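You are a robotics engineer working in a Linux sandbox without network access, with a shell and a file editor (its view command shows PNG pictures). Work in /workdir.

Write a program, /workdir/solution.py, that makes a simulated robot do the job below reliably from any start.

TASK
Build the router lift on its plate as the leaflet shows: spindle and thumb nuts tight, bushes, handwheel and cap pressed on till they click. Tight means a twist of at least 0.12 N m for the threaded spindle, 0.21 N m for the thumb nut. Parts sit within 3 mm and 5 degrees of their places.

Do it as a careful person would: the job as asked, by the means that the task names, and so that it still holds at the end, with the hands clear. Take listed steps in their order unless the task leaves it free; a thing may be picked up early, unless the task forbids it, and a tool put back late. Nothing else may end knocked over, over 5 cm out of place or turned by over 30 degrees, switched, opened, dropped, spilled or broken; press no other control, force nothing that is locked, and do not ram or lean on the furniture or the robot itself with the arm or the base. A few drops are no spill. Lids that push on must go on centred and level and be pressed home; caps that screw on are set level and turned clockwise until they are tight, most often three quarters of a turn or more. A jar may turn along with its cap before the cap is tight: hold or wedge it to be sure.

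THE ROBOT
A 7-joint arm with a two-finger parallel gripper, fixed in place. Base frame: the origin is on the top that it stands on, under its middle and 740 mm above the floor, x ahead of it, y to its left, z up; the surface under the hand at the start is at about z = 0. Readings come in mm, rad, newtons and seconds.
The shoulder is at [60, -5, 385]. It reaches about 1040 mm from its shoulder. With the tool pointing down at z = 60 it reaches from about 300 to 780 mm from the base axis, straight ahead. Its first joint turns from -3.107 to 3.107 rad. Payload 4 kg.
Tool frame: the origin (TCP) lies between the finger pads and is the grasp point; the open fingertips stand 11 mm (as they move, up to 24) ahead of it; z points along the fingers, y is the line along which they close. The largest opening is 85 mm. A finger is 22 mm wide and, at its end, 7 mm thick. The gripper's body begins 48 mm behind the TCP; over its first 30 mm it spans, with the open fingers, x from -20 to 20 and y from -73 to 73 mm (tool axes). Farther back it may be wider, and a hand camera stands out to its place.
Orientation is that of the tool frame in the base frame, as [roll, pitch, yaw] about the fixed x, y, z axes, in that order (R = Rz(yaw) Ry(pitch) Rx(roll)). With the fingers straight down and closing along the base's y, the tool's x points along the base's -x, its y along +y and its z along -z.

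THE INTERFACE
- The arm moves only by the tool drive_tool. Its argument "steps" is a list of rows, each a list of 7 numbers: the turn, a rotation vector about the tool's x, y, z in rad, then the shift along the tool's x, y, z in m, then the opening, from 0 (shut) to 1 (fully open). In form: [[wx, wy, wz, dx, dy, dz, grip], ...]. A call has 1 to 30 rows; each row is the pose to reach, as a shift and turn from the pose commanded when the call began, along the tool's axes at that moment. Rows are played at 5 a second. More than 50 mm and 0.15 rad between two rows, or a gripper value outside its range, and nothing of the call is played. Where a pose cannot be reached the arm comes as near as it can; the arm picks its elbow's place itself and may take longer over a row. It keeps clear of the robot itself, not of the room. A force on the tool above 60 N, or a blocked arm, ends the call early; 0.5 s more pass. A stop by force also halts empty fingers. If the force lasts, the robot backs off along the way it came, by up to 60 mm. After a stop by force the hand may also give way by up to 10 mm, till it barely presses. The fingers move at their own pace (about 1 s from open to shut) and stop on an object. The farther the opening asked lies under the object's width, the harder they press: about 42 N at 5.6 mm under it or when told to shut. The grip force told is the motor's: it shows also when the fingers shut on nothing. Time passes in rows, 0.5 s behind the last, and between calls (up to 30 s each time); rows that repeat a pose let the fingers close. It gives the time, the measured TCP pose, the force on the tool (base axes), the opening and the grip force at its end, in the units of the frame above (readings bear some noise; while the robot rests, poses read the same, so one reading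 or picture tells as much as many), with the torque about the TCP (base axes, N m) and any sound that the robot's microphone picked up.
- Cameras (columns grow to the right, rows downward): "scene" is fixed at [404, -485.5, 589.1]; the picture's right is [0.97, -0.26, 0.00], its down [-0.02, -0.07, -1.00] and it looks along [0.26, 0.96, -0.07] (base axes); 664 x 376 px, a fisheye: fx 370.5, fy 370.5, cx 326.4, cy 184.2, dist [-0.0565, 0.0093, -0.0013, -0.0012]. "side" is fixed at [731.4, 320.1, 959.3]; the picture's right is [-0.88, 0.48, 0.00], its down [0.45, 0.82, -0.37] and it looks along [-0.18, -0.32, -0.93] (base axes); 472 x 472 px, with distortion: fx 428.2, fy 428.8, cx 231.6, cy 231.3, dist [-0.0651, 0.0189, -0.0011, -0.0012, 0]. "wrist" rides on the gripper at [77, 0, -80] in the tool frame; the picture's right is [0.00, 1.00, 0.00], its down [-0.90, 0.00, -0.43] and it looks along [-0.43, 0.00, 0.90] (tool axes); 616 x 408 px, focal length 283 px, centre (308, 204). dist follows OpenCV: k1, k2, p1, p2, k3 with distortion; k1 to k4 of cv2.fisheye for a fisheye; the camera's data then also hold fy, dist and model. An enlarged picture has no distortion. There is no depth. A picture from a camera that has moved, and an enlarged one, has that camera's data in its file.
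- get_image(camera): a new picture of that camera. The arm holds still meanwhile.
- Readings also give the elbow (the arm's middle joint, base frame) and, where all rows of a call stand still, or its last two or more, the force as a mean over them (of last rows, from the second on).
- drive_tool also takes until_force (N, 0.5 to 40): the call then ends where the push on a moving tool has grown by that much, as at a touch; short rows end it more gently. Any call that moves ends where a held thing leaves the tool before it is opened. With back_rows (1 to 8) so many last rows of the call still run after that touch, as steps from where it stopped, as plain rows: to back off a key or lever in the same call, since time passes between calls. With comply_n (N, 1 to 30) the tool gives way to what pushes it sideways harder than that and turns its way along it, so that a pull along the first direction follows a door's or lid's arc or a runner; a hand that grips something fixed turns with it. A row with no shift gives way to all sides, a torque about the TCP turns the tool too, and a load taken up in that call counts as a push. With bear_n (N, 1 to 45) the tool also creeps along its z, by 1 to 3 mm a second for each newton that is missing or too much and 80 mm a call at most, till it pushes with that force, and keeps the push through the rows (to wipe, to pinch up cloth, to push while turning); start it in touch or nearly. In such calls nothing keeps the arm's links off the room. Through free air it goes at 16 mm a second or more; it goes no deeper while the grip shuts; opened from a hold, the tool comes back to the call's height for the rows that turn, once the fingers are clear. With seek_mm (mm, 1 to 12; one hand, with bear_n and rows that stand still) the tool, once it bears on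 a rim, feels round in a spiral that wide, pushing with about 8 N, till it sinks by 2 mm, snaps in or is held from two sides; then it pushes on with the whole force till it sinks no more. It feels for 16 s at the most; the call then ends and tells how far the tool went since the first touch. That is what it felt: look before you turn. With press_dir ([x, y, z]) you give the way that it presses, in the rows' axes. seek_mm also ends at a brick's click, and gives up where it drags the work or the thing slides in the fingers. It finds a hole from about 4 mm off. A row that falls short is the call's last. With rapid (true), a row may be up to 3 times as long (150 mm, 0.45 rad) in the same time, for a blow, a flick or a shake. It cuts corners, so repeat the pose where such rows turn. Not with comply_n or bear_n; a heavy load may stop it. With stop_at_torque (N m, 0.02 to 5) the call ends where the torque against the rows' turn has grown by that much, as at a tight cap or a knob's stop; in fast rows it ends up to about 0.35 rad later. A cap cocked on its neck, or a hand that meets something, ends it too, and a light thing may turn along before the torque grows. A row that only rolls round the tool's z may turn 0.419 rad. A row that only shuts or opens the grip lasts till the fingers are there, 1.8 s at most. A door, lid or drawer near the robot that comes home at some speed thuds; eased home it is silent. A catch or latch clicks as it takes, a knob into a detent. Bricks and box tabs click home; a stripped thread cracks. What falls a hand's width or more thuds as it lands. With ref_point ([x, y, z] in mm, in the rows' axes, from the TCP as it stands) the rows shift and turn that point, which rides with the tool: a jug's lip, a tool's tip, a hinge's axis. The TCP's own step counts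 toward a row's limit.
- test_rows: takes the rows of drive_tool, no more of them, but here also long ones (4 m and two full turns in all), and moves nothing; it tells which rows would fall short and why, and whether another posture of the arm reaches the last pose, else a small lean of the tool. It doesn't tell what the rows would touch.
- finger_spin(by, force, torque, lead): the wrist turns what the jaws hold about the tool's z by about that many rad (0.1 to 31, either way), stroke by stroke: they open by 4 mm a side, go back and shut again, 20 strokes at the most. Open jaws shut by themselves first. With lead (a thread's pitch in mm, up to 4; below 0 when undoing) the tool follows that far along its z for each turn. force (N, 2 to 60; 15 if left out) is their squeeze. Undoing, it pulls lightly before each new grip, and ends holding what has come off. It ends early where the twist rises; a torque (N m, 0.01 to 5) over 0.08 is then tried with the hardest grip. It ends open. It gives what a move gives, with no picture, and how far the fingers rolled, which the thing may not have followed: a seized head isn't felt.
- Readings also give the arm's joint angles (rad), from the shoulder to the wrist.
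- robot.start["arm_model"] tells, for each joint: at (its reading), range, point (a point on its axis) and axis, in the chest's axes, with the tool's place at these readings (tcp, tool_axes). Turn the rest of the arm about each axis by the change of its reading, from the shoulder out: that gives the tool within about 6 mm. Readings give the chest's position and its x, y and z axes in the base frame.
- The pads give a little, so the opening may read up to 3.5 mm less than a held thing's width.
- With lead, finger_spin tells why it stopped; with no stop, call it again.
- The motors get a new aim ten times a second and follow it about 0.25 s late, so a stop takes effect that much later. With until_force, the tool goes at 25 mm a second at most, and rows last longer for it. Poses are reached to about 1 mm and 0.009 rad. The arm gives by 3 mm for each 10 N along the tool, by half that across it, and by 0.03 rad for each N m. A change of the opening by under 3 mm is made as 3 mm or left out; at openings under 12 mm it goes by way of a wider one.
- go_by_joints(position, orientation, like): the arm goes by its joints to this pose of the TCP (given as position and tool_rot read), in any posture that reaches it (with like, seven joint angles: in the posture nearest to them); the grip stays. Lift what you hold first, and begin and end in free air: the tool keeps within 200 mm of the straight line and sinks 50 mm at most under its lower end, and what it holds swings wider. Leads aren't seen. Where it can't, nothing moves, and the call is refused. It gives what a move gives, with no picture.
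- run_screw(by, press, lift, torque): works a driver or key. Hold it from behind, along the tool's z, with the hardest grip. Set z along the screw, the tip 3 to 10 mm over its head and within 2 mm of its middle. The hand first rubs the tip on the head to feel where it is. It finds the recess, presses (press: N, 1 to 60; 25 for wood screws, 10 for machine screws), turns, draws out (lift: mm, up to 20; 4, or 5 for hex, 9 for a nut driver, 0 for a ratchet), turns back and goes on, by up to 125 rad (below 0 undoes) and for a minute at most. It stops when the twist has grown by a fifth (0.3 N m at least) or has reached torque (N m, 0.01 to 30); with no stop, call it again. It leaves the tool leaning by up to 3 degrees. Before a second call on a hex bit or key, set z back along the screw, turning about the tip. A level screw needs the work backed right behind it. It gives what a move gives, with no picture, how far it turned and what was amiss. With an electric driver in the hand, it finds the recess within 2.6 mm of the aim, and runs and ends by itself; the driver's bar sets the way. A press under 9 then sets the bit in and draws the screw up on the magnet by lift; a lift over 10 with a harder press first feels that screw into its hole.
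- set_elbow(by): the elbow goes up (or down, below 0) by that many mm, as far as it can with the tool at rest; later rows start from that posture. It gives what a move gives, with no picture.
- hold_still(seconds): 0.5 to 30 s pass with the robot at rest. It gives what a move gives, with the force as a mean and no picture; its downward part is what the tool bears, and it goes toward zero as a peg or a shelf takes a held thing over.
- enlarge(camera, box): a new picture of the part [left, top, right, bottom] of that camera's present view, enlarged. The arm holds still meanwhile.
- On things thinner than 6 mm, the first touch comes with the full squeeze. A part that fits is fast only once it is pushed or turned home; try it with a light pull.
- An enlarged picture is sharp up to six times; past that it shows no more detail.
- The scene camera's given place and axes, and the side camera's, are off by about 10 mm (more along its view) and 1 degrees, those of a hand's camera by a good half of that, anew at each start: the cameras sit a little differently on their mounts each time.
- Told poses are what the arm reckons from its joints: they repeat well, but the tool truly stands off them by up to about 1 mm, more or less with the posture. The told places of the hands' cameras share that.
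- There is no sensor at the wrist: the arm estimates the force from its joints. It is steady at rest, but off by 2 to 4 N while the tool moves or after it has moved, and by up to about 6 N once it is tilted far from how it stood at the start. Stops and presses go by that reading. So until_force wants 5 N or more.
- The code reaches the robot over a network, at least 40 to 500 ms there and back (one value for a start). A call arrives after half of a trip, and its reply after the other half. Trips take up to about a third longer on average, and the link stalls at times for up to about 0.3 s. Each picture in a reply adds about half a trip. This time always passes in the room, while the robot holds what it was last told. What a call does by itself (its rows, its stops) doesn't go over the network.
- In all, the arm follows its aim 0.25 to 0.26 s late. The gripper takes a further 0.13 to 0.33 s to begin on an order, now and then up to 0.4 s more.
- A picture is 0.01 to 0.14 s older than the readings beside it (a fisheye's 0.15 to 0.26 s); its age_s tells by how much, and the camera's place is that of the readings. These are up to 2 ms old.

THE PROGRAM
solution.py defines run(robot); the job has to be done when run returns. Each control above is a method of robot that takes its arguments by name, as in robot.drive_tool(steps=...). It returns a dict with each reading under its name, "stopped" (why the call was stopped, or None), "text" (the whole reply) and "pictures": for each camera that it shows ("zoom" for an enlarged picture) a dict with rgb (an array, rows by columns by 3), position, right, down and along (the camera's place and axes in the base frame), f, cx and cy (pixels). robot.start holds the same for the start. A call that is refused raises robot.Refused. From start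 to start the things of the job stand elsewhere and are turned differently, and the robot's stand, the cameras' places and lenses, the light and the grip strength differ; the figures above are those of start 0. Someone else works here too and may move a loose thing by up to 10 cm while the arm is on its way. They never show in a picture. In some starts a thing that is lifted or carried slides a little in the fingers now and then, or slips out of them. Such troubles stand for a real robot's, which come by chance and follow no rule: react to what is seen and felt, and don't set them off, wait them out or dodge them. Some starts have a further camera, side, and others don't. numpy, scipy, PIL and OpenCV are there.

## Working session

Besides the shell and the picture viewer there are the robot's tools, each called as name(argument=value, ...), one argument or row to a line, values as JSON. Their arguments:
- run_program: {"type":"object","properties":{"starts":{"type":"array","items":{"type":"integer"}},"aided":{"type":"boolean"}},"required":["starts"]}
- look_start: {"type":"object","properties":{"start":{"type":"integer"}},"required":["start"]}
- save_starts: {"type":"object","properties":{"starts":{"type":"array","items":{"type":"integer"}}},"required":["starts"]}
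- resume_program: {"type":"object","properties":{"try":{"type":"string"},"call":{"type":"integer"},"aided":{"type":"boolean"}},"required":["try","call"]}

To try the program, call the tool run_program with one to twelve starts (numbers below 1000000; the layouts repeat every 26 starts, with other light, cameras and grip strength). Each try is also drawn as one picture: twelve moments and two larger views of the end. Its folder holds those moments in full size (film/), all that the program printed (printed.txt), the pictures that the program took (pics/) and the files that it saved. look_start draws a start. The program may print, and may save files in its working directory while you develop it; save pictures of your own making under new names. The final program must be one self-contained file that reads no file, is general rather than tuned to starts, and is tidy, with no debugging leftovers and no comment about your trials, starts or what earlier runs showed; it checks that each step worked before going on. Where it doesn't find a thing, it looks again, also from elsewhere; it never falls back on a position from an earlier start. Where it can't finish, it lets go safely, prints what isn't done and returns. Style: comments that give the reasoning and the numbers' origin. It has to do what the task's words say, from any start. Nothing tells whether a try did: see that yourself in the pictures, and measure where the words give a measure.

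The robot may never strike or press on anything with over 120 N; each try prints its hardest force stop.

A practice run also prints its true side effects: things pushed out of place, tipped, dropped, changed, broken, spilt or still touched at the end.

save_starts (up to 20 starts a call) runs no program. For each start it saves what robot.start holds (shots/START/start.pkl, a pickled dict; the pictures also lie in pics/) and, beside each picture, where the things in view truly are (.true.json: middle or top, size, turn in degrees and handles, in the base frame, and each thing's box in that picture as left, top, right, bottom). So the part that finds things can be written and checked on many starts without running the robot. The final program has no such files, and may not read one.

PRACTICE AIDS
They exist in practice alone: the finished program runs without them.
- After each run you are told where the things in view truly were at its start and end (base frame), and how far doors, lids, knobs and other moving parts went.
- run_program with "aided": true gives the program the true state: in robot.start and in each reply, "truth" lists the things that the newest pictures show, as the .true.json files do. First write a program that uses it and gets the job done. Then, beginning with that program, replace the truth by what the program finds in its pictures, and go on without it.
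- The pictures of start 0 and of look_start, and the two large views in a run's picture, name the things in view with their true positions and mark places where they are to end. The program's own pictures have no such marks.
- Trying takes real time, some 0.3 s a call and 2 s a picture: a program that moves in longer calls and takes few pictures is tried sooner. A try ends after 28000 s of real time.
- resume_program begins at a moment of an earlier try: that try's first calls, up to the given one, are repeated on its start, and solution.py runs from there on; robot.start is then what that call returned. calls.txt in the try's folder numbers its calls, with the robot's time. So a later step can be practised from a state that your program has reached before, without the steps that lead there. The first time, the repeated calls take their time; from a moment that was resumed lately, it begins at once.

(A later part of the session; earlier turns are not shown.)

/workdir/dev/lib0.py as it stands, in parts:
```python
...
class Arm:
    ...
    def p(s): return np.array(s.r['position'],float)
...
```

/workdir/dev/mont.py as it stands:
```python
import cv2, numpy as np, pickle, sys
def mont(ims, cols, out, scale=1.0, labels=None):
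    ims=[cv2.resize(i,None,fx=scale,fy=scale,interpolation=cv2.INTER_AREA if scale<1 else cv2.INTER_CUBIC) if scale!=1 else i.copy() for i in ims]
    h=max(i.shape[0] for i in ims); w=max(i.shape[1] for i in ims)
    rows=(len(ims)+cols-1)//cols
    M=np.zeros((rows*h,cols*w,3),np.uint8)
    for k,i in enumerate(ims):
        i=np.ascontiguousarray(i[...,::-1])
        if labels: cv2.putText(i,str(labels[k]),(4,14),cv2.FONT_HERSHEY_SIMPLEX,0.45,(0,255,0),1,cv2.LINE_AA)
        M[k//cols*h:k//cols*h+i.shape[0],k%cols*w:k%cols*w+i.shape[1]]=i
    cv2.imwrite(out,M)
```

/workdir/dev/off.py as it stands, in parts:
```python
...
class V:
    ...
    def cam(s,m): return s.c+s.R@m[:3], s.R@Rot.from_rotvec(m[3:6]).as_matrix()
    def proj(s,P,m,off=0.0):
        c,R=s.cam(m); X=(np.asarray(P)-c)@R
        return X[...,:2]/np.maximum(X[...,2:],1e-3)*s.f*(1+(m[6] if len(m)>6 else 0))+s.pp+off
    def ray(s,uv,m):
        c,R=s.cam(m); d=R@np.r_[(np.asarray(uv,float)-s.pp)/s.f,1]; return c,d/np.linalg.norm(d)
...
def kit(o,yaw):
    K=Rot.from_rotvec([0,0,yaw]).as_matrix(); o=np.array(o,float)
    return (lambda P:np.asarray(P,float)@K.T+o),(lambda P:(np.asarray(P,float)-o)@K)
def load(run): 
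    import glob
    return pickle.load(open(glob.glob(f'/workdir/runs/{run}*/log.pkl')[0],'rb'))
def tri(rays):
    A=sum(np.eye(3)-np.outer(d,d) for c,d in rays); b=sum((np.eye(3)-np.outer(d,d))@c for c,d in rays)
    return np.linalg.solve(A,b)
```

run_program(
  starts=[0],
  aided=true,
)

```text
start 0: the program ran to its end; ended at 82 s after 61 calls; force stops 0; side effects: none; picture: runs/005_start0/film.png
truly, at the start (base frame, mm): lift carriage middle [657.0, -241.0, 31.0], turned 135.0 degrees; lift bridge middle [576.0, 53.0, 33.0], turned 135.0 degrees; thrust bearing middle [675.0, -102.0, 26.0], turned 135.0 degrees; brass collar middle [718.0, -60.0, 29.0], turned 135.0 degrees; scale ring middle [456.0, 202.0, 24.0], turned 135.0 degrees; guide rod middle [304.0, 57.0, 79.0], turned 135.0 degrees; rubber buffer middle [725.0, -152.0, 24.0], turned 135.0 degrees; pillar tube middle [354.0, 106.0, 74.0], turned 135.0 degrees; pillar washer middle [399.0, 152.0, 33.0], turned 135.0 degrees; guide rod middle [262.0, 99.0, 79.0], turned 135.0 degrees; rubber buffer middle [774.0, -201.0, 24.0], turned 135.0 degrees; pillar tube middle [311.0, 149.0, 74.0], turned 135.0 degrees; pillar washer middle [357.0, 195.0, 33.0], turned 135.0 degrees; threaded spindle middle [219.0, 142.0, 92.0], turned 135.0 degrees; handwheel middle [403.0, 255.0, 37.0], turned 135.0 degrees; hub cap middle [350.0, 308.0, 28.0], turned 135.0 degrees
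truly, at the end (base frame, mm): lift carriage middle [657.0, -241.0, 31.0], turned 135.0 degrees; lift bridge middle [576.0, 53.0, 33.0], turned 135.0 degrees; thrust bearing middle [675.0, -102.0, 26.0], turned 135.0 degrees; brass collar middle [718.0, -60.0, 29.0], turned 135.0 degrees; scale ring middle [456.0, 202.0, 24.0], turned 135.0 degrees; guide rod middle [304.0, 57.0, 79.0], turned 135.0 degrees; rubber buffer middle [725.0, -152.0, 24.0], turned 135.0 degrees; pillar tube middle [354.0, 106.0, 74.0], turned 135.0 degrees; pillar washer middle [399.0, 152.0, 33.0], turned 135.0 degrees; guide rod middle [262.0, 99.0, 79.0], turned 135.0 degrees; rubber buffer middle [774.0, -201.0, 24.0], turned 135.0 degrees; pillar tube middle [311.0, 149.0, 74.0], turned 135.0 degrees; pillar washer middle [357.0, 195.0, 33.0], turned 135.0 degrees; threaded spindle middle [219.0, 142.0, 92.0], turned 135.0 degrees; handwheel middle [403.0, 255.0, 37.0], turned 135.0 degrees; hub cap middle [350.0, 308.0, 28.0], turned 135.0 degrees
1.693, 0.311, 0.845, 0.49] None 85.2
[0. 0. 0.] [0.    0.003 0.   ] n1 h0 59.0 [ 0.18 -0.14  0.1 ] [0.0036 0.001  0.0014] [0.9, -0.2, -0.4] [-0.229, 0.665, -0.38, 1.696, 0.305, 0.84, 0.499] None 85.2
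[0. 0. 0.] [0.    0.003 0.   ] n1 h0 60.0 [ 0.32 -0.28  0.1 ] [ 0.0036 -0.002   0.0014] [0.9, -0.2, -0.4] [-0.229, 0.665, -0.38, 1.696, 0.305, 0.84, 0.499] None 85.2
[0. 0. 0.] [0.    0.003 0.   ] n1 h0 61.0 [ 0.32 -0.28  0.1 ] [ 0.0036 -0.005   0.0014] [0.9, -0.2, -0.3] [-0.229, 0.665, -0.38, 1.696, 0.305, 0.84, 0.499] None 85.2
[0. 0. 0.] [ 0.    -0.003  0.   ] n1 h0 62.0 [ 0.32 -0.28  0.1 ] [ 0.0036 -0.002   0.0014] [0.8, -0.2, -0.4] [-0.229, 0.665, -0.38, 1.696, 0.305, 0.84, 0.499] None 85.2
[0. 0. 0.] [ 0.    -0.003  0.   ] n1 h0 63.0 [ 0.32 -0.28  0.1 ] [0.0036 0.001  0.0014] [0.9, -0.1, -0.4] [-0.229, 0.665, -0.38, 1.696, 0.305, 0.84, 0.499] None 85.2
[0. 0. 0.] [ 0.    -0.003  0.   ] n1 h0 63.9 [ 0.25 -0.21  0.1 ] [0.0036 0.004  0.0014] [0.9, -0.1, -0.4] [-0.229, 0.665, -0.38, 1.696, 0.305, 0.84, 0.499] None 85.2
elbow 65.3 [ 0.32 -0.28 -0.  ] [0.0036 0.004  0.0014] [0.5, -0.3, 0.1] [-0.14, 0.644, -0.241, 1.698, 0.19, 0.822, 0.6] None 85.2
time_s: 65.3
position: [533.6, 11.0, 200.0]
tool_rot: [-3.138, -0.004, 0.784]
ft_force: [0.5, -0.3, 0.1]
torque: [0.2, 0.02, -0.07]
grip_width: 85.2
gripper_force: 0.0
joint angles: [-0.14, 0.644, -0.241, 1.698, 0.19, 0.822, 0.6]
elbow: [307.8, -41.0, 722.0]
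out of reach, approached as far as the arm can: row 1
chest position: [0.1, 0.1, 384.7]
chest axes: [[1.0, 0.0, 0.0], [0.0, 1.0, 0.0], [0.0, 0.0, 1.0]]
[0. 0. 0.] [0. 0. 0.] n1 h0 66.2 [ 0.25 -0.21  0.2 ] [0.0036 0.004  0.0014] [0.5, -0.2, 0.1] [-0.14, 0.644, -0.241, 1.698, 0.19, 0.822, 0.599] None 85.2
[0. 0. 0.] [0. 0. 0.] n1 h0 68.2 [-0.03 -0.07  0.1 ] [ 0.0004 -0.005   0.0014] [0.3, 0.6, 0.9] [-0.133, 0.644, -0.236, 1.696, 0.195, 0.827, 0.592] None 51.2
[0. 0. 0.] [0. 0. 0.] n1 h0 70.2 [-0.1  0.   0.1] [ 0.0004 -0.005   0.0014] [0.4, 0.7, 0.9] [-0.133, 0.644, -0.236, 1.696, 0.195, 0.827, 0.592] None 25.2
[0. 0. 0.] [0. 0. 0.] n1 h0 72.4 [-0.1  0.   0.1] [ 0.0004 -0.005   0.0014] [0.3, 0.6, 0.9] [-0.133, 0.644, -0.236, 1.696, 0.195, 0.827, 0.592] None 8.5
[0. 0. 0.] [0. 0. 0.] n1 h0 74.3 [-0.03 -0.07  0.1 ] [ 0.0004 -0.005   0.0014] [0.4, 0.6, 0.9] [-0.133, 0.644, -0.236, 1.696, 0.195, 0.827, 0.592] None 0.0
[0. 0. 0.] [0. 0. 0.] n1 h0 76.3 [-0.1  0.   0.1] [ 0.0004 -0.005   0.0014] [0.4, 0.6, 0.9] [-0.133, 0.644, -0.236, 1.696, 0.195, 0.827, 0.592] None 30.0
```

```bash
cd /workdir; head -34 runs/005*/printed.txt; python3 -c "
import sys; sys.path.insert(0,'dev')
from mont import *
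L=pickle.load(open('runs/005_start0/log.pkl','rb'))
mont([l['pic']['rgb'] for l in L[1:]],3,f'tmp/m.png',labels=[l['tag'] for l in L[1:]])
"
```

```text
j 11.6 [-0.17 -0.49 -0.1 ] [ 0.0006 -0.004   0.0014] [0.3, -0.8, 0.1] [-0.258, 0.445, -0.447, 1.353, 0.194, 1.391, 0.599] None 85.2
[0. 0. 0.] [0. 0. 0.] n1 h0 12.5 [-0.25 -0.42 -0.2 ] [ 0.0006 -0.004   0.0014] [0.3, -0.9, 0.1] [-0.26, 0.445, -0.447, 1.353, 0.194, 1.391, 0.599] None 85.2
[  0.   0. 200.] [0. 0. 0.] n5 h0 14.3 [ 0.82 -0.35  0.6 ] [ 0.0006 -0.005   0.0014] [-0.5, 0.1, 1.2] [-0.209, 0.665, -0.361, 1.691, 0.3, 0.845, 0.501] None 85.2
[0. 0. 0.] [0. 0. 0.] n1 h0 15.3 [ 0.53 -0.35  0.1 ] [-0.0016 -0.004   0.0014] [0.2, -0.7, 0.6] [-0.211, 0.661, -0.361, 1.695, 0.3, 0.843, 0.501] None 85.2
[0. 0. 0.] [0. 0. 0.] n1 h0 16.3 [ 0.6  -0.42  0.1 ] [ 0.0006 -0.004   0.0014] [0.2, -0.7, 0.6] [-0.211, 0.661, -0.361, 1.695, 0.3, 0.843, 0.501] None 85.2
[0. 0. 0.] [0. 0. 0.] n1 h0 17.3 [ 0.53 -0.35  0.1 ] [ 0.0006 -0.004   0.0014] [0.2, -0.7, 0.6] [-0.211, 0.661, -0.361, 1.695, 0.3, 0.843, 0.501] None 85.2
hold 20.1 [ 0.6  -0.42  0.1 ] [ 0.0006 -0.004   0.0014] [0.3, -0.7, 0.6] [-0.211, 0.661, -0.361, 1.695, 0.3, 0.843, 0.501] None 85.2
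[0.3 0.  0. ] [0. 0. 0.] n1 h0 21.0 [ 0.23 -0.35  0.1 ] [ 0.0006 -0.004   0.0014] [0.2, -0.7, 0.6] [-0.211, 0.661, -0.361, 1.695, 0.3, 0.843, 0.501] None 85.2
[0.3 0.  0. ] [0. 0. 0.] n1 h0 22.0 [-0.07 -0.35  0.1 ] [ 0.0006 -0.004   0.0014] [0.3, -0.7, 0.6] [-0.211, 0.661, -0.361, 1.695, 0.3, 0.843, 0.501] None 85.2
[0.3 0.  0. ] [0. 0. 0.] n1 h0 23.0 [-0.37 -0.35  0.1 ] [ 0.0006 -0.004   0.0014] [0.2, -0.7, 0.6] [-0.211, 0.661, -0.361, 1.695, 0.3, 0.843, 0.501] None 85.2
[0.3 0.  0. ] [0. 0. 0.] n1 h0 23.9 [ 0.18 -0.21  0.4 ] [ 0.0006 -0.005   0.0014] [-0.9, -0.5, 0.7] [-0.209, 0.665, -0.361, 1.691, 0.3, 0.845, 0.499] None 85.2
[-0.3  0.   0. ] [0. 0. 0.] n1 h0 25.0 [0.41 0.   0.  ] [-0.0016 -0.004   0.0014] [-0.7, -0.5, 0.8] [-0.209, 0.663, -0.361, 1.691, 0.3, 0.845, 0.501] None 85.2
[-0.3  0.   0. ] [0. 0. 0.] n1 h0 26.0 [ 0.64 -0.07  0.1 ] [ 0.0006 -0.004   0.0014] [-0.7, -0.5, 0.8] [-0.209, 0.663, -0.361, 1.691, 0.3, 0.845, 0.501] None 85.2
[-0.3  0.   0. ] [0. 0. 0.] n1 h0 26.9 [ 0.94 -0.07  0.1 ] [ 0.0006 -0.004   0.0014] [-0.8, -0.5, 0.8] [-0.209, 0.663, -0.361, 1.691, 0.3, 0.845, 0.501] None 85.2
[-0.3  0.   0. ] [0. 0. 0.] n1 h0 27.9 [-0.32 -0.35 -0.1 ] [-0.0016 -0.004   0.0014] [0.5, -0.8, 0.2] [-0.211, 0.661, -0.361, 1.695, 0.3, 0.843, 0.501] None 85.2
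[0.  0.3 0. ] [0. 0. 0.] n1 h0 29.0 [0.18 0.27 0.  ] [ 0.0006 -0.004   0.0014] [0.2, 0.6, -0.3] [-0.211, 0.663, -0.361, 1.691, 0.3, 0.845, 0.503] None 85.2
[0.  0.3 0. ] [0. 0. 0.] n1 h0 29.9 [0.25 0.04 0.1 ] [ 0.0006 -0.004   0.0014] [0.2, 0.6, -0.3] [-0.211, 0.663, -0.361, 1.691, 0.3, 0.845, 0.503] None 85.2
[0.  0.3 0. ] [0. 0. 0.] n1 h0 30.9 [ 0.25 -0.26  0.  ] [ 0.0006 -0.004   0.0014] [0.2, 0.6, -0.3] [-0.211, 0.663, -0.361, 1.691, 0.3, 0.845, 0.503] None 85.2
[ 0.  -0.3  0. ] [0. 0. 0.] n1 h0 31.9 [0.25 0.04 0.  ] [ 0.0006 -0.004   0.0014] [0.2, 0.6, -0.3] [-0.211, 0.663, -0.361, 1.691, 0.3, 0.845, 0.503] None 85.2
[ 0.  -0.3  0. ] [0. 0. 0.] n1 h0 32.9 [0.25 0.34 0.  ] [ 0.0006 -0.004   0.0014] [0.3, 0.6, -0.3] [-0.211, 0.663, -0.361, 1.691, 0.3, 0.845, 0.503] None 85.2
[ 0.  -0.3  0. ] [0. 0. 0.] n1 h0 33.9 [-0.39 -0.42  0.1 ] [-0.0016 -0.004   0.0014] [1.4, 0.1, -0.5] [-0.211, 0.661, -0.361, 1.695, 0.3, 0.841, 0.501] None 85.2
[ 0.  0. 10.] [0. 0. 0.] n1 h0 34.9 [0.39 0.35 0.1 ] [ 0.0006 -0.005   0.0014] [0.7, -0.4, 2.4] [-0.206, 0.679, -0.354, 1.702, 0.307, 0.819, 0.496] None 85.2
[  0.   0. -10.] [0. 0. 0.] n1 h0 35.9 [-0.03  0.21  0.3 ] [-0.0016 -0.004   0.0014] [0.3, -0.5, -1.6] [-0.211, 0.663, -0.361, 1.695, 0.3, 0.841, 0.503] None 85.2
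[ 0.  0. 10.] [0. 0. 0.] n1 h0 36.8 [ 0.04  0.28 -0.1 ] [ 0.0006 -0.004   0.0014] [0.4, -0.4, 3.2] [-0.206, 0.679, -0.353, 1.702, 0.307, 0.819, 0.496] None 85.2
[  0.   0. -10.] [0. 0. 0.] n1 h0 37.8 [-0.1  -0.28 -0.2 ] [-0.0016 -0.004   0.0014] [-0.6, 0.2, -1.3] [-0.211, 0.661, -0.36, 1.695, 0.298, 0.841, 0.503] None 85.2
[ 0.  0. 40.] [0. 0. 0.] n8 h0 40.2 [-0.25 -0.14  0.2 ] [ 0.0006 -0.005   0.0014] [0.4, -1.1, 2.0] [-0.19, 0.728, -0.328, 1.728, 0.328, 0.744, 0.478] None 85.2
[  0.   0. -40.] [0. 0. 0.] n8 h0 42.5 [-0.17 -0.07  0.1 ] [-0.0016 -0.004   0.0014] [1.0, -0.2, -1.7] [-0.225, 0.665, -0.382, 1.695, 0.318, 0.845, 0.485] None 85.2
[ 0.  0. 40.] [0. 0. 0.] n8 h0 44.9 [-0.25  0.28  0.2 ] [ 0.0006 -0.004   0.0014] [0.1, -0.6, 2.1] [-0.202, 0.733, -0.349, 1.726, 0.349, 0.747, 0.461] None 85.2
[  0.   0. -40.] [0. 0. 0.] n8 h0 47.3 [ 0.04  0.28 -0.2 ] [-0.0016 -0.004   0.0014] [-0.7, -0.1, -1.2] [-0.222, 0.665, -0.379, 1.693, 0.314, 0.845, 0.489] None 85.2
[ 0.  0. 40.] [0. 0. 0.] n8 h0 49.7 [ 0.18  0.14 -0.2 ] [ 0.0006 -0.004   0.0014] [-0.4, 0.0, 3.1] [-0.201, 0.731, -0.347, 1.726, 0.346, 0.749, 0.464] None 85.2
[  0.   0. -40.] [0. 0. 0.] n8 h0 52.1 [ 0.18 -0.28  0.  ] [ 0.0006 -0.004   0.0014] [0.9, 0.3, -0.8] [-0.22, 0.665, -0.375, 1.693, 0.311, 0.845, 0.49] None 85.2
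[0. 0. 0.] [0.    0.    0.003] n1 h0 53.1 [ 0.32 -0.28  0.  ] [ 0.0006 -0.004  -0.0016] [0.9, 0.3, -0.8] [-0.218, 0.665, -0.375, 1.693, 0.311, 0.845, 0.49] None 85.2
[0. 0. 0.] [0.    0.    0.003] n1 h0 54.1 [ 0.32 -0.28  0.  ] [ 0.0006 -0.004  -0.0046] [0.9, 0.2, -0.8] [-0.218, 0.665, -0.375, 1.693, 0.311, 0.845, 0.49] None 85.2
[0. 0. 0.] [0.    0.    0.003] n1 h0 55.0 [ 0.39 -0.36  0.1 ] [-0.0004 -0.003   0.0014] [1.7, 0.3, -0.7] [-0.216, 0.665, -0.374, 1.693, 0.309, 0.845, 0.483] None 85.2
```

View /workdir/tmp/m.png

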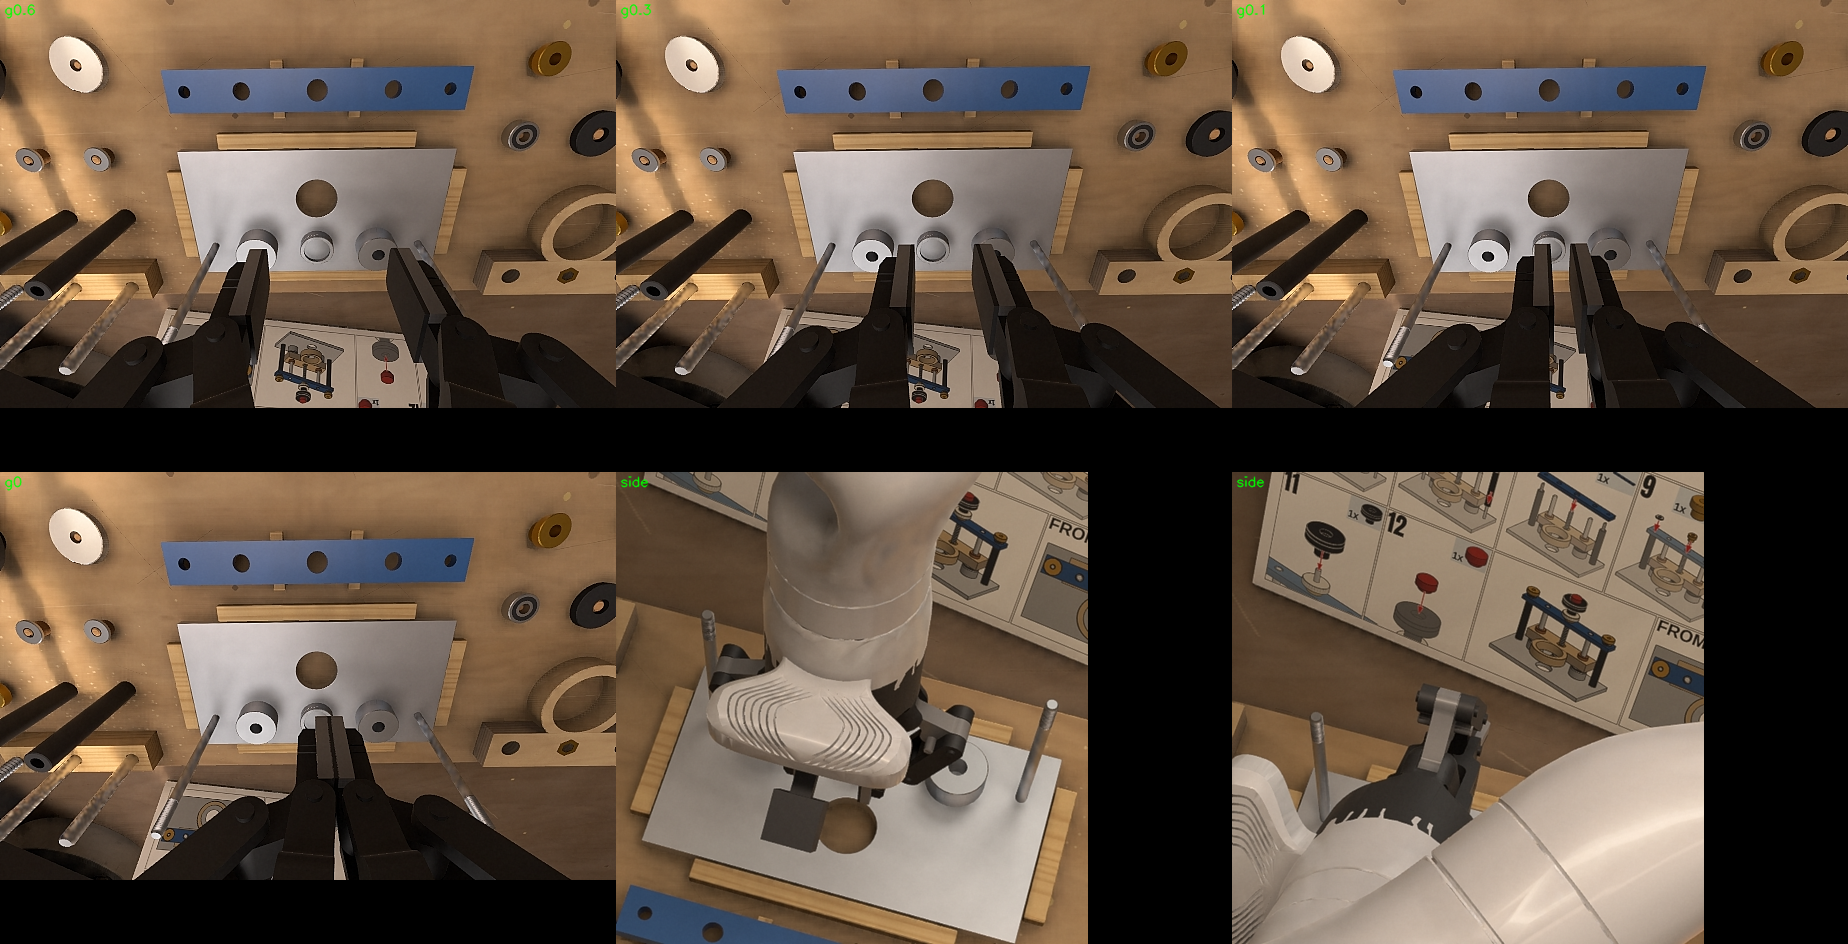

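```bash
cd /workdir/dev; cat >> off.py <<'EOF'
def grid(im,x0,y0,s,step=5,flip=True):
    im=im.copy(); h,w=im.shape[:2]
    for x in np.arange(np.ceil(x0/step)*step,x0+w/s,step):
        c=int(round((x-x0)*s)); im[::3,min(c,w-1)]=(0,255,255)
        if x%(2*step)==0: cv2.putText(im,f'{x:g}',(c+1,h-3),0,0.33,(255,255,0),1)
    for y in np.arange(np.ceil(y0/step)*step,y0+h/s,step):
        c=h-1-int(round((y-y0)*s)); im[max(c,0),::3]=(0,255,255)
        if y%(2*step)==0: cv2.putText(im,f'{y:g}',(1,c-1),0,0.33,(255,255,0),1)
    return im
def gam(im,g=0.6): return (255*(im/255.)**g).astype(np.uint8)
def section(v,m,P,z0,z1,half,s=8,step=5):
    c,_=v.cam(m); d=np.array(P[:2])-c[:2]; d/=np.linalg.norm(d); e=np.array([d[1],-d[0],0])
    xs=np.arange(-half,half,1/s); zs=np.arange(z0,z1,1/s)[::-1]
    G=np.r_[P[:2],0]+xs[None,:,None]*e+zs[:,None,None]*np.array([0,0,1.])
    uv=v.proj(G,m).astype(np.float32)
    return grid(gam(cv2.remap(v.rgb,uv[...,0],uv[...,1],cv2.INTER_CUBIC)),-half,z0,s,step)
def topview(v,m,W,u0,u1,v0,v1,z,s=4,step=10):
    xs=np.arange(u0,u1,1/s); ys=np.arange(v0,v1,1/s)[::-1]
    G=np.stack([*np.meshgrid(xs,ys),np.full((len(ys),len(xs)),z)],-1)
    uv=v.proj(W(G),m).astype(np.float32)
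    return grid(gam(cv2.remap(v.rgb,uv[...,0],uv[...,1],cv2.INTER_CUBIC)),u0,v0,s,step)
EOF
cat > c2.py <<'EOF'
from off import *
W,Wi=kit([576.2,53.1,-0.9],np.radians(135)); m=np.load('m0.npy')
L3=load('003');L=load('004')
v=lambda k:V(L[k]['pic'])
def S(k,u,vv,z0,z1,h,s=8):
    x=v(k); x.c=x.c+[0,0,0.9]; return section(x,m,W([u,vv,0]),z0,z1,h,s)
ims=[S(26,265,-20,10,65,32,7),S(27,340,-20,10,50,25),S(29,325,55,10,50,25),S(40,0,150,20,60,25),S(39,-60,150,20,65,28),S(31,255,190,105,150,25),S(32,315,190,90,150,25,6),S(34,105,150,110,170,25,6)]
mont(ims,4,'../tmp/m.png')
a=topview(V(L3[13]['pic']),m,W,-370,-160,70,230,42); b=topview(V(L3[5]['pic']),m,W,-150,150,-30,200,30,3)
print([ (i,l['tag']) for i,l in enumerate(L3) if l['box'] is None])
mont([a,b],2,'../tmp/m1.png')
EOF
python3 c2.py
```

```text
[(0, 'top'), (1, '(0, 60, 260, -90, 0)'), (5, '(0, 120, 220, -90, 0)'), (9, '(-250, 40, 200, -90, 0)'), (13, '(-250, 120, 200, -90, 0)'), (17, '(250, 20, 200, -90, 0)'), (21, '(250, 120, 250, -90, 0)'), (25, '(0, 100, 250, -180, 0)'), (29, '(0, 100, 250, 0, 0)'), (33, '(0, -40, 170, -90, -35)'), (37, '(-250, -100, 110, -90, -35)'), (41, '(250, -120, 130, -90, -35)')]
```

View /workdir/tmp/m.png

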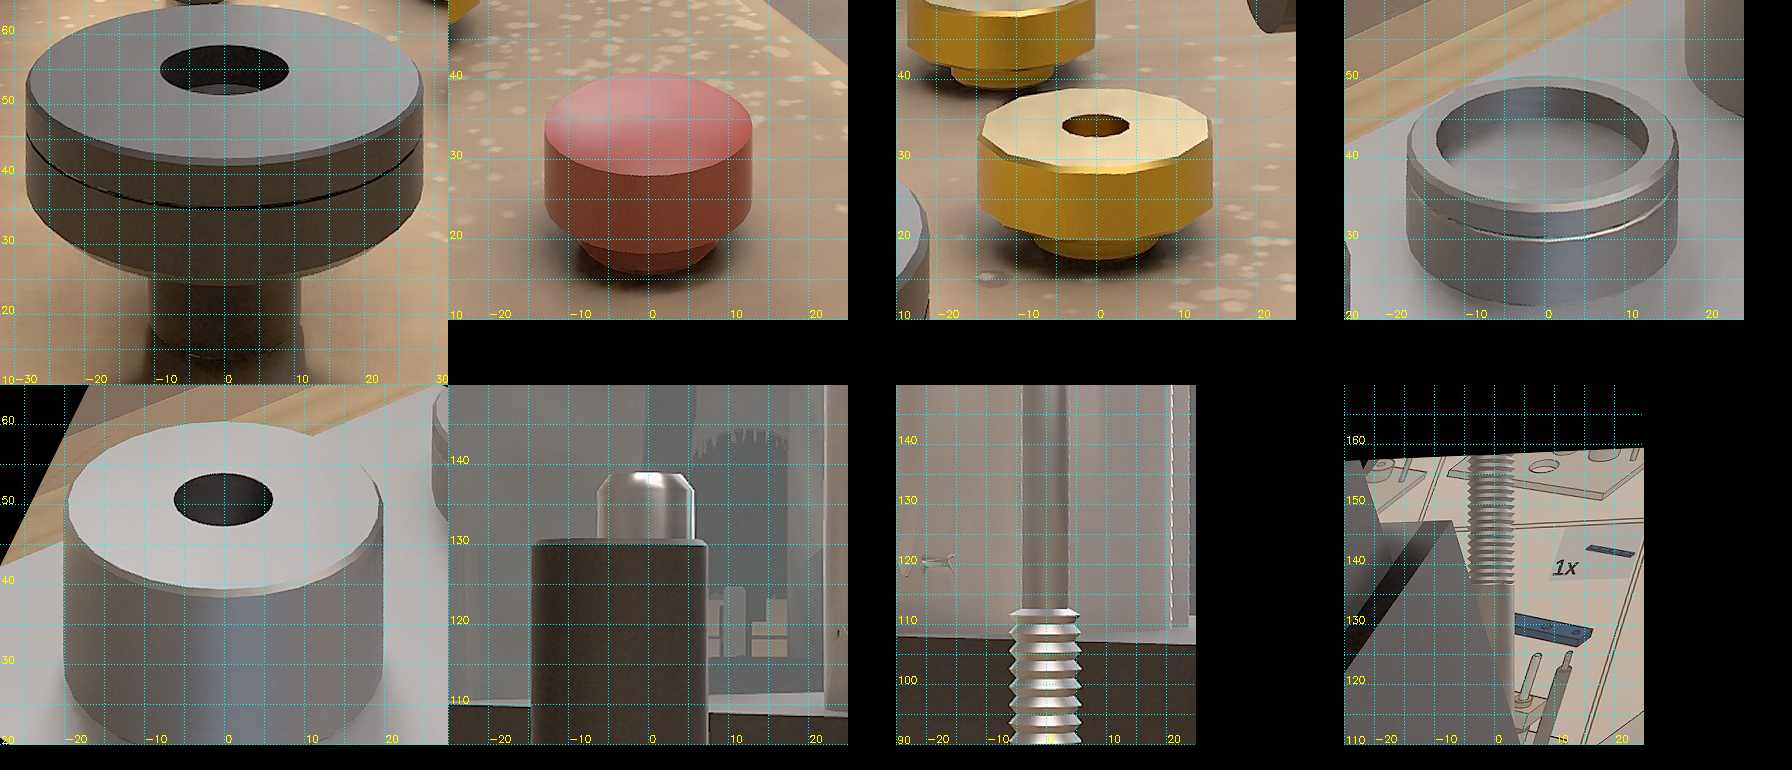

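View /workdir/tmp/m1.png

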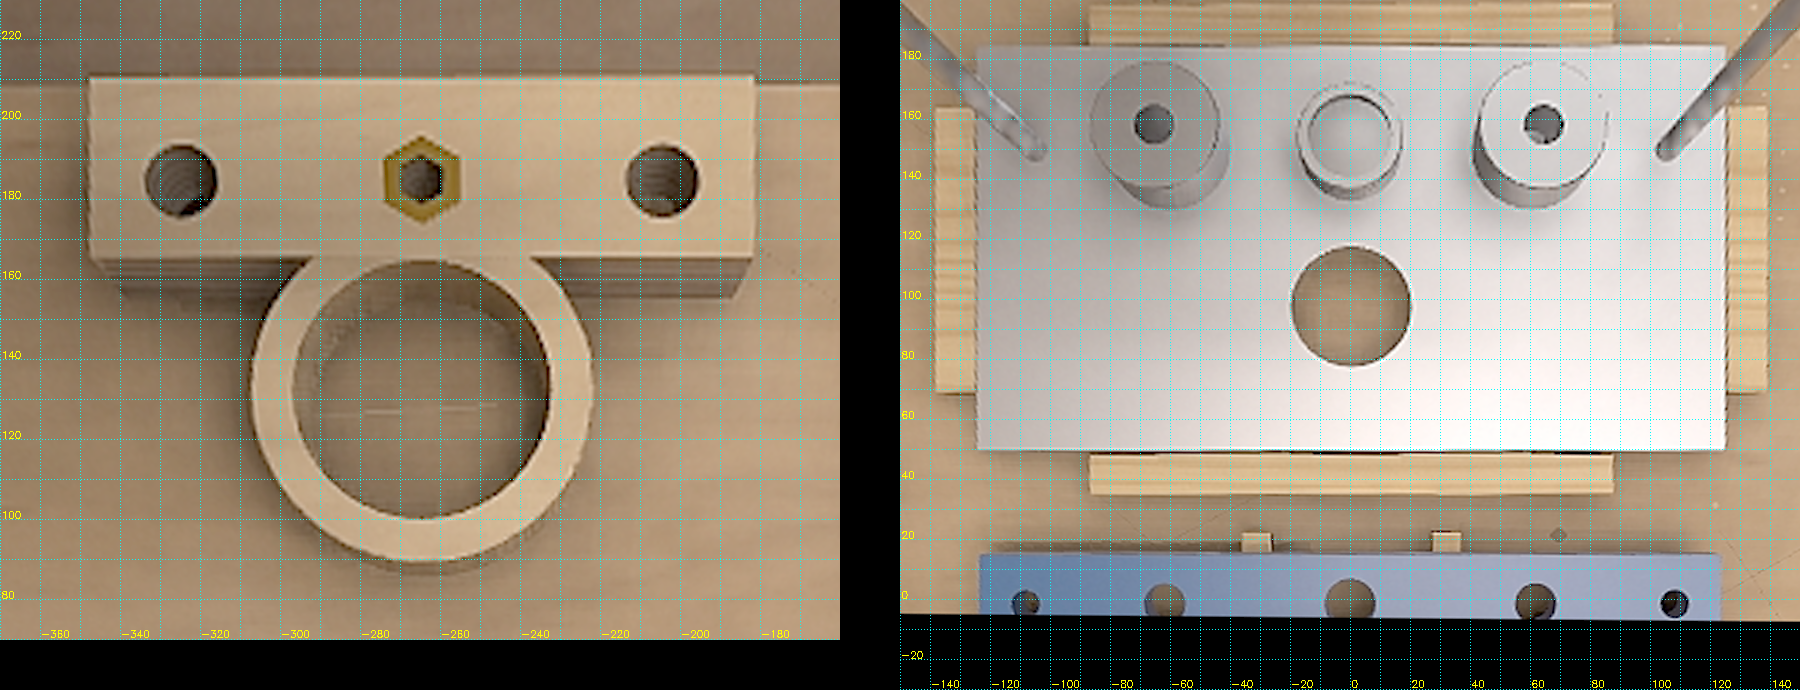

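```bash
cd /workdir/dev; cat > c3.py <<'EOF'
from off import *
import json
np.set_printoptions(suppress=True,precision=3,linewidth=200)
ims=[]
for s in [0,1,2,3,4,5,6,8,9,10,11,12]:
    st=pickle.load(open(f'../shots/{s}/start.pkl','rb')); p=st['pictures']['wrist']
    R=Rot.from_euler('xyz',st['tool_rot']).as_matrix()
    am=st['arm_model']; P=np.array(am['point'])
    print(s,R.T@(p['position']-np.array(st['position'])),R.T@p['along'],R.T@p['right'],p['f'],p['cx'],p['cy'],p['rgb'].shape,st['chest position'],P[1],np.linalg.norm(P[3]-P[1]).round(),np.linalg.norm(P[5]-P[3]).round(),np.linalg.norm(P[5]-am['tcp']).round(),list(st['pictures']))
    b=[t for t in json.load(open(f'../shots/{s}/pics/000_side.true.json'))['things'] if t['name']=='lift bridge'][0]
    W,Wi=kit([*b['centre'][:2],0],np.radians(b['yaw']))
    q=st['pictures']['side']; 
    xs=np.arange(-450,450,2.); ys=np.arange(-150,500,2.)[::-1]
    G=W(np.stack([*np.meshgrid(xs,ys),np.full((len(ys),len(xs)),0)],-1))
    Rc=np.array([q['right'],q['down'],q['along']]); X=(G-q['position'])@Rc.T
    uv,_=cv2.projectPoints(X.reshape(-1,3),np.zeros(3),np.zeros(3),np.array([[q['f'],0,q['cx']],[0,q.get('fy',q['f']),q['cy']],[0,0,1]]),np.array(q.get('dist',[0]*5),float))
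    uv=uv.reshape(len(ys),len(xs),2).astype(np.float32)
    ims.append(grid(cv2.remap(q['rgb'],uv[...,0],uv[...,1],cv2.INTER_LINEAR),-450,-150,0.5,50))
mont(ims,4,'../tmp/m.png')
W,Wi=kit([576.2,53.1,-0.9],np.radians(135)); m=np.load('m0.npy')
L3=[l for l in load('003') if l['box'] is None];Vs=[V(l['pic']) for l in L3]
def px(k,x,y): return (k,(x-616*(k%3),y-408*(k//3)))
for n,pts in {'botN':[px(0,413,243),px(4,908,720),px(10,1011,1424)],'botP':[px(0,221,219),px(6,358,1064),px(10,787,1424)],'topN':[px(0,437,406),px(10,1007,1594)]}.items():
    print(n,Wi(tri([Vs[k].ray(uv,m) for k,uv in pts])))
EOF
python3 c3.py
```

```text
0 [ 76.8    -0.213 -79.2  ] [-0.43   0.001  0.903] [ 0.001  1.    -0.001] 283.1 308.0 204.0 (408, 616, 3) [0.1, 0.1, 384.7] [59.8 -5.4  0. ] 421.0 314.0 310.0 ['scene', 'wrist', 'side']
1 [ 76.9   -0.09 -79.5 ] [-0.431 -0.001  0.902] [-0.     1.     0.001] 283.1 308.0 204.0 (408, 616, 3) [0.2, 0.0, 384.8] [60.  -5.4  0. ] 421.0 314.0 310.0 ['scene', 'wrist', 'side']
2 [ 77.1    -0.051 -79.4  ] [-0.431 -0.002  0.902] [0.001 1.    0.002] 283.1 308.0 204.0 (408, 616, 3) [0.1, 0.1, 384.8] [57.8 -4.9  0. ] 421.0 314.0 310.0 ['scene', 'wrist', 'side']
3 [ 77.1    -0.378 -79.4  ] [-0.43   0.001  0.903] [-0.001  1.    -0.001] 283.1 308.0 204.0 (408, 616, 3) [-0.1, 0.1, 384.8] [62.3 -4.9  0. ] 421.0 314.0 310.0 ['scene', 'wrist', 'side']
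4 [ 76.799  -0.39  -79.1  ] [-0.431  0.001  0.902] [ 0.001  1.    -0.   ] 283.1 308.0 204.0 (408, 616, 3) [-0.1, -0.1, 384.9] [63.3 -4.2  0. ] 421.0 314.0 310.0 ['scene', 'wrist', 'side']
5 [ 76.8   -0.01 -79.4 ] [-0.431  0.001  0.902] [ 0.001  1.    -0.001] 283.1 308.0 204.0 (408, 616, 3) [0.0, 0.0, 384.7] [62.5 -4.8  0. ] 421.0 314.0 310.0 ['scene', 'wrist', 'side']
6 [ 77.101   0.245 -79.2  ] [-0.429  0.001  0.903] [ 0.001  1.    -0.   ] 283.1 308.0 204.0 (408, 616, 3) [0.1, -0.0, 384.9] [63.7 -3.9  0. ] 421.0 315.0 310.0 ['scene', 'wrist', 'side']
8 [ 76.984  -0.355 -79.508] [-0.431  0.     0.902] [-0.     1.    -0.001] 283.1 308.0 204.0 (408, 616, 3) [-0.0, 0.1, 384.7] [57.6 -4.8  0. ] 421.0 314.0 310.0 ['scene', 'wrist', 'side']
9 [ 77.001  -0.25  -79.2  ] [-0.43  -0.001  0.903] [-0.001  1.     0.001] 283.1 308.0 204.0 (408, 616, 3) [-0.0, -0.1, 384.7] [59.1 -5.3  0. ] 421.0 314.0 310.0 ['scene', 'wrist', 'side']
10 [ 76.6     0.401 -79.3  ] [-0.43  -0.001  0.903] [0.002 1.    0.002] 283.1 308.0 204.0 (408, 616, 3) [0.0, -0.1, 385.0] [61.4 -5.2  0. ] 421.0 314.0 310.0 ['scene', 'wrist', 'side']
11 [ 76.5     0.369 -79.5  ] [-0.43  -0.001  0.903] [0.    1.    0.001] 283.1 308.0 204.0 (408, 616, 3) [0.1, -0.1, 384.8] [59.2 -5.3  0. ] 421.0 314.0 310.0 ['scene', 'wrist', 'side']
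12 [ 76.841   0.084 -79.554] [-0.43   0.001  0.903] [-0.001  1.    -0.002] 283.1 308.0 204.0 (408, 616, 3) [-0.1, -0.2, 384.6] [56.4 -4.   0. ] 421.0 314.0 310.0 ['scene', 'wrist', 'side']
botN [-224.203  348.037  -23.382]
botP [191.132 265.181   5.42 ]
topN [-191.363  462.12   265.443]
```

View /workdir/tmp/m.png

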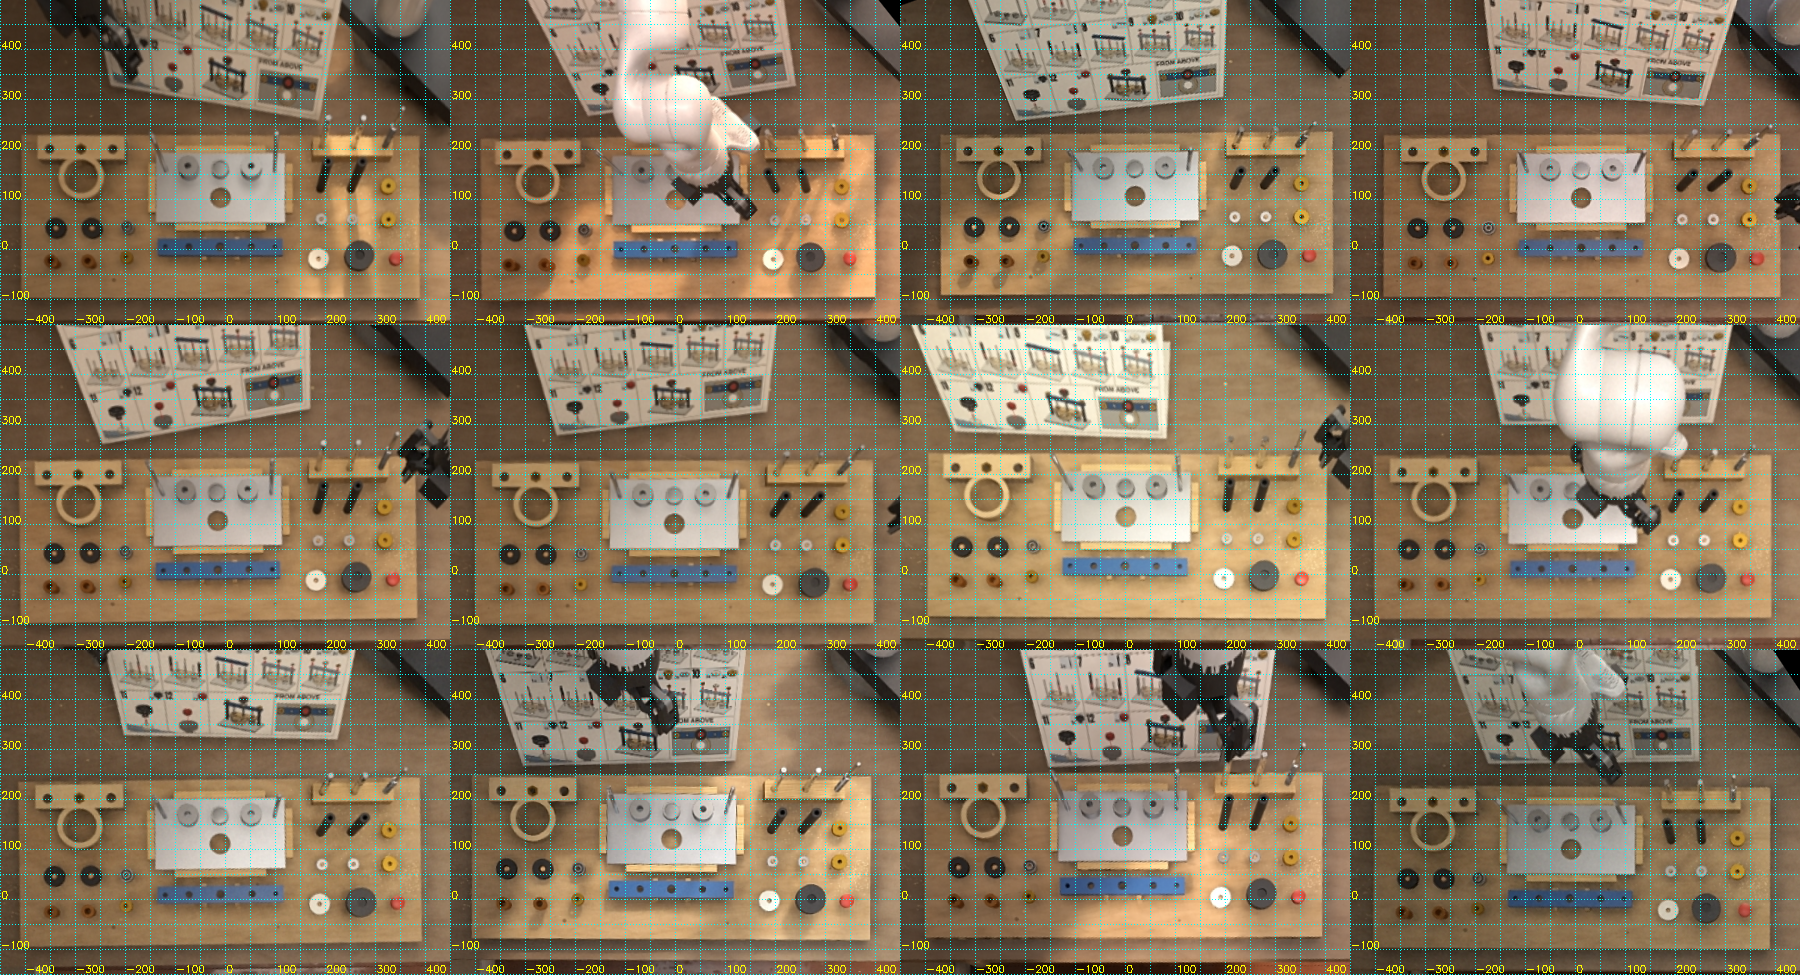

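```bash
cd /workdir/dev; cat > c4.py <<'EOF'
from off import *
np.set_printoptions(suppress=True,precision=4,linewidth=200)
for l in (load('003')[:22]+load('005')[:5]):
    p=l['pic'];R=l['R']
    print(l['tag'][:22].ljust(22),R.T@(p['position']-l['p']),R.T@p['along'],R.T@p['right'],p['position'],p['along'])
EOF
python3 c4.py
```

```text
top                    [ 76.7383   0.2601 -79.2463] [-0.4315 -0.001   0.9021] [-0.0007  1.      0.0007] [587.5  65.3 529.2] [-0.3021 -0.3056 -0.903 ]
(0, 60, 260, -90, 0)   [ 77.0308   0.4085 -79.47  ] [-0.4299 -0.0018  0.9028] [0.0001 1.     0.0019] [588.6  64.4 340. ] [-0.3045 -0.2997 -0.9041]
z                      [ 77.0308   0.4085 -79.47  ] [-0.4299 -0.0017  0.9028] [0.0001 1.     0.0018] [588.6  64.4 340. ] [-0.3044 -0.2997 -0.9041]
z                      [ 77.0308   0.4085 -79.47  ] [-0.4299 -0.0018  0.9028] [0.0001 1.     0.0019] [588.6  64.4 340. ] [-0.3045 -0.2997 -0.9041]
z                      [ 77.0308   0.4085 -79.47  ] [-0.4299 -0.0018  0.9028] [0.0001 1.     0.0019] [588.6  64.4 340. ] [-0.3045 -0.2997 -0.9041]
(0, 120, 220, -90, 0)  [ 77.233    0.6271 -79.3468] [-0.4307 -0.0007  0.9025] [-0.0007  1.      0.0003] [546.2  22.9 299.4] [-0.3046 -0.302  -0.9034]
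z                      [ 77.233    0.6271 -79.3468] [-0.4307 -0.0006  0.9025] [-0.0007  1.      0.0003] [546.2  22.9 299.4] [-0.3045 -0.302  -0.9034]
z                      [ 77.233    0.6271 -79.3468] [-0.4307 -0.0005  0.9025] [-0.0007  1.      0.0002] [546.2  22.9 299.4] [-0.3045 -0.3021 -0.9034]
z                      [ 77.233    0.6271 -79.3468] [-0.4307 -0.0005  0.9025] [-0.0007  1.      0.0002] [546.2  22.9 299.4] [-0.3045 -0.3021 -0.9034]
(-250, 40, 200, -90, 0 [ 77.1613   0.2379 -79.1491] [-0.431  -0.0004  0.9023] [-0.0006  0.9999  0.0001] [779.9 -98.2 279. ] [-0.3075 -0.2995 -0.9031]
z                      [ 77.1615   0.2373 -79.2491] [-0.431  -0.0004  0.9024] [-0.0006  1.      0.0001] [779.9 -98.2 279.1] [-0.3075 -0.2995 -0.9032]
z                      [ 77.1615   0.2373 -79.2491] [-0.4311 -0.0003  0.9023] [-0.0006  1.      0.0001] [779.9 -98.2 279.1] [-0.3075 -0.2996 -0.9031]
z                      [ 77.2321   0.3081 -79.2494] [-0.4311 -0.0003  0.9023] [-0.0005  1.      0.0001] [780.  -98.2 279.1] [-0.3075 -0.2996 -0.9031]
(-250, 120, 200, -90,  [ 77.2758   0.2573 -79.68  ] [-0.4311 -0.0004  0.9022] [0.0005 1.     0.0007] [ 722.9 -154.4  279. ] [-0.3082 -0.3027 -0.9018]
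z                      [ 77.2757   0.2567 -79.78  ] [-0.4311 -0.0003  0.9023] [0.0006 1.     0.0006] [ 722.9 -154.4  279.1] [-0.3082 -0.3028 -0.9019]
z                      [ 77.2757   0.2567 -79.78  ] [-0.4311 -0.0003  0.9022] [0.0006 1.     0.0006] [ 722.9 -154.4  279.1] [-0.3082 -0.3028 -0.9018]
z                      [ 77.2758   0.2573 -79.68  ] [-0.4311 -0.0003  0.9022] [0.0005 1.     0.0006] [ 722.9 -154.4  279. ] [-0.3082 -0.3028 -0.9018]
(250, 20, 200, -90, 0) [ 77.0573   0.2863 -79.6539] [-0.4307 -0.002   0.9025] [0.0004 1.     0.0023] [439.7 270.5 279.3] [-0.3032 -0.3085 -0.9016]
z                      [ 77.0573   0.2863 -79.6539] [-0.4307 -0.002   0.9025] [0.0004 1.     0.0023] [439.7 270.5 279.3] [-0.3032 -0.3085 -0.9016]
z                      [ 77.0573   0.2863 -79.6539] [-0.4307 -0.0019  0.9026] [0.0004 1.     0.0022] [439.7 270.5 279.3] [-0.3031 -0.3085 -0.9017]
z                      [ 77.0573   0.2863 -79.6539] [-0.4306 -0.0019  0.9026] [0.0004 1.     0.0022] [439.7 270.5 279.3] [-0.303  -0.3085 -0.9017]
(250, 120, 250, -90, 0 [ 77.208    0.2251 -79.2772] [-0.431  -0.0008  0.9023] [-0.0001  1.      0.0007] [369.6 199.2 329.3] [-0.3047 -0.3062 -0.9019]
g1                     [ 76.9701   0.4558 -79.4949] [-0.4316 -0.0015  0.9021] [-0.0003  1.      0.0015] [588.4  64.5 279.6] [-0.3064 -0.2988 -0.9038]
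g0.6                   [ 77.033    0.4958 -79.3864] [-0.4299 -0.0004  0.903 ] [-0.0004  1.0001  0.0003] [588.7  64.9 278.9] [-0.3082 -0.3062 -0.9008]
g0.3                   [ 77.1037   0.425  -79.3867] [-0.4299 -0.0004  0.903 ] [-0.0004  1.0001  0.0003] [588.7  64.9 278.9] [-0.3082 -0.3062 -0.9008]
g0.1                   [ 77.1037   0.425  -79.3867] [-0.4299 -0.0004  0.903 ] [-0.0004  1.0001  0.0003] [588.7  64.9 278.9] [-0.3082 -0.3062 -0.9008]
g0                     [ 77.033    0.4958 -79.3864] [-0.4299 -0.0004  0.903 ] [-0.0004  1.0001  0.0003] [588.7  64.9 278.9] [-0.3082 -0.3062 -0.9008]
```

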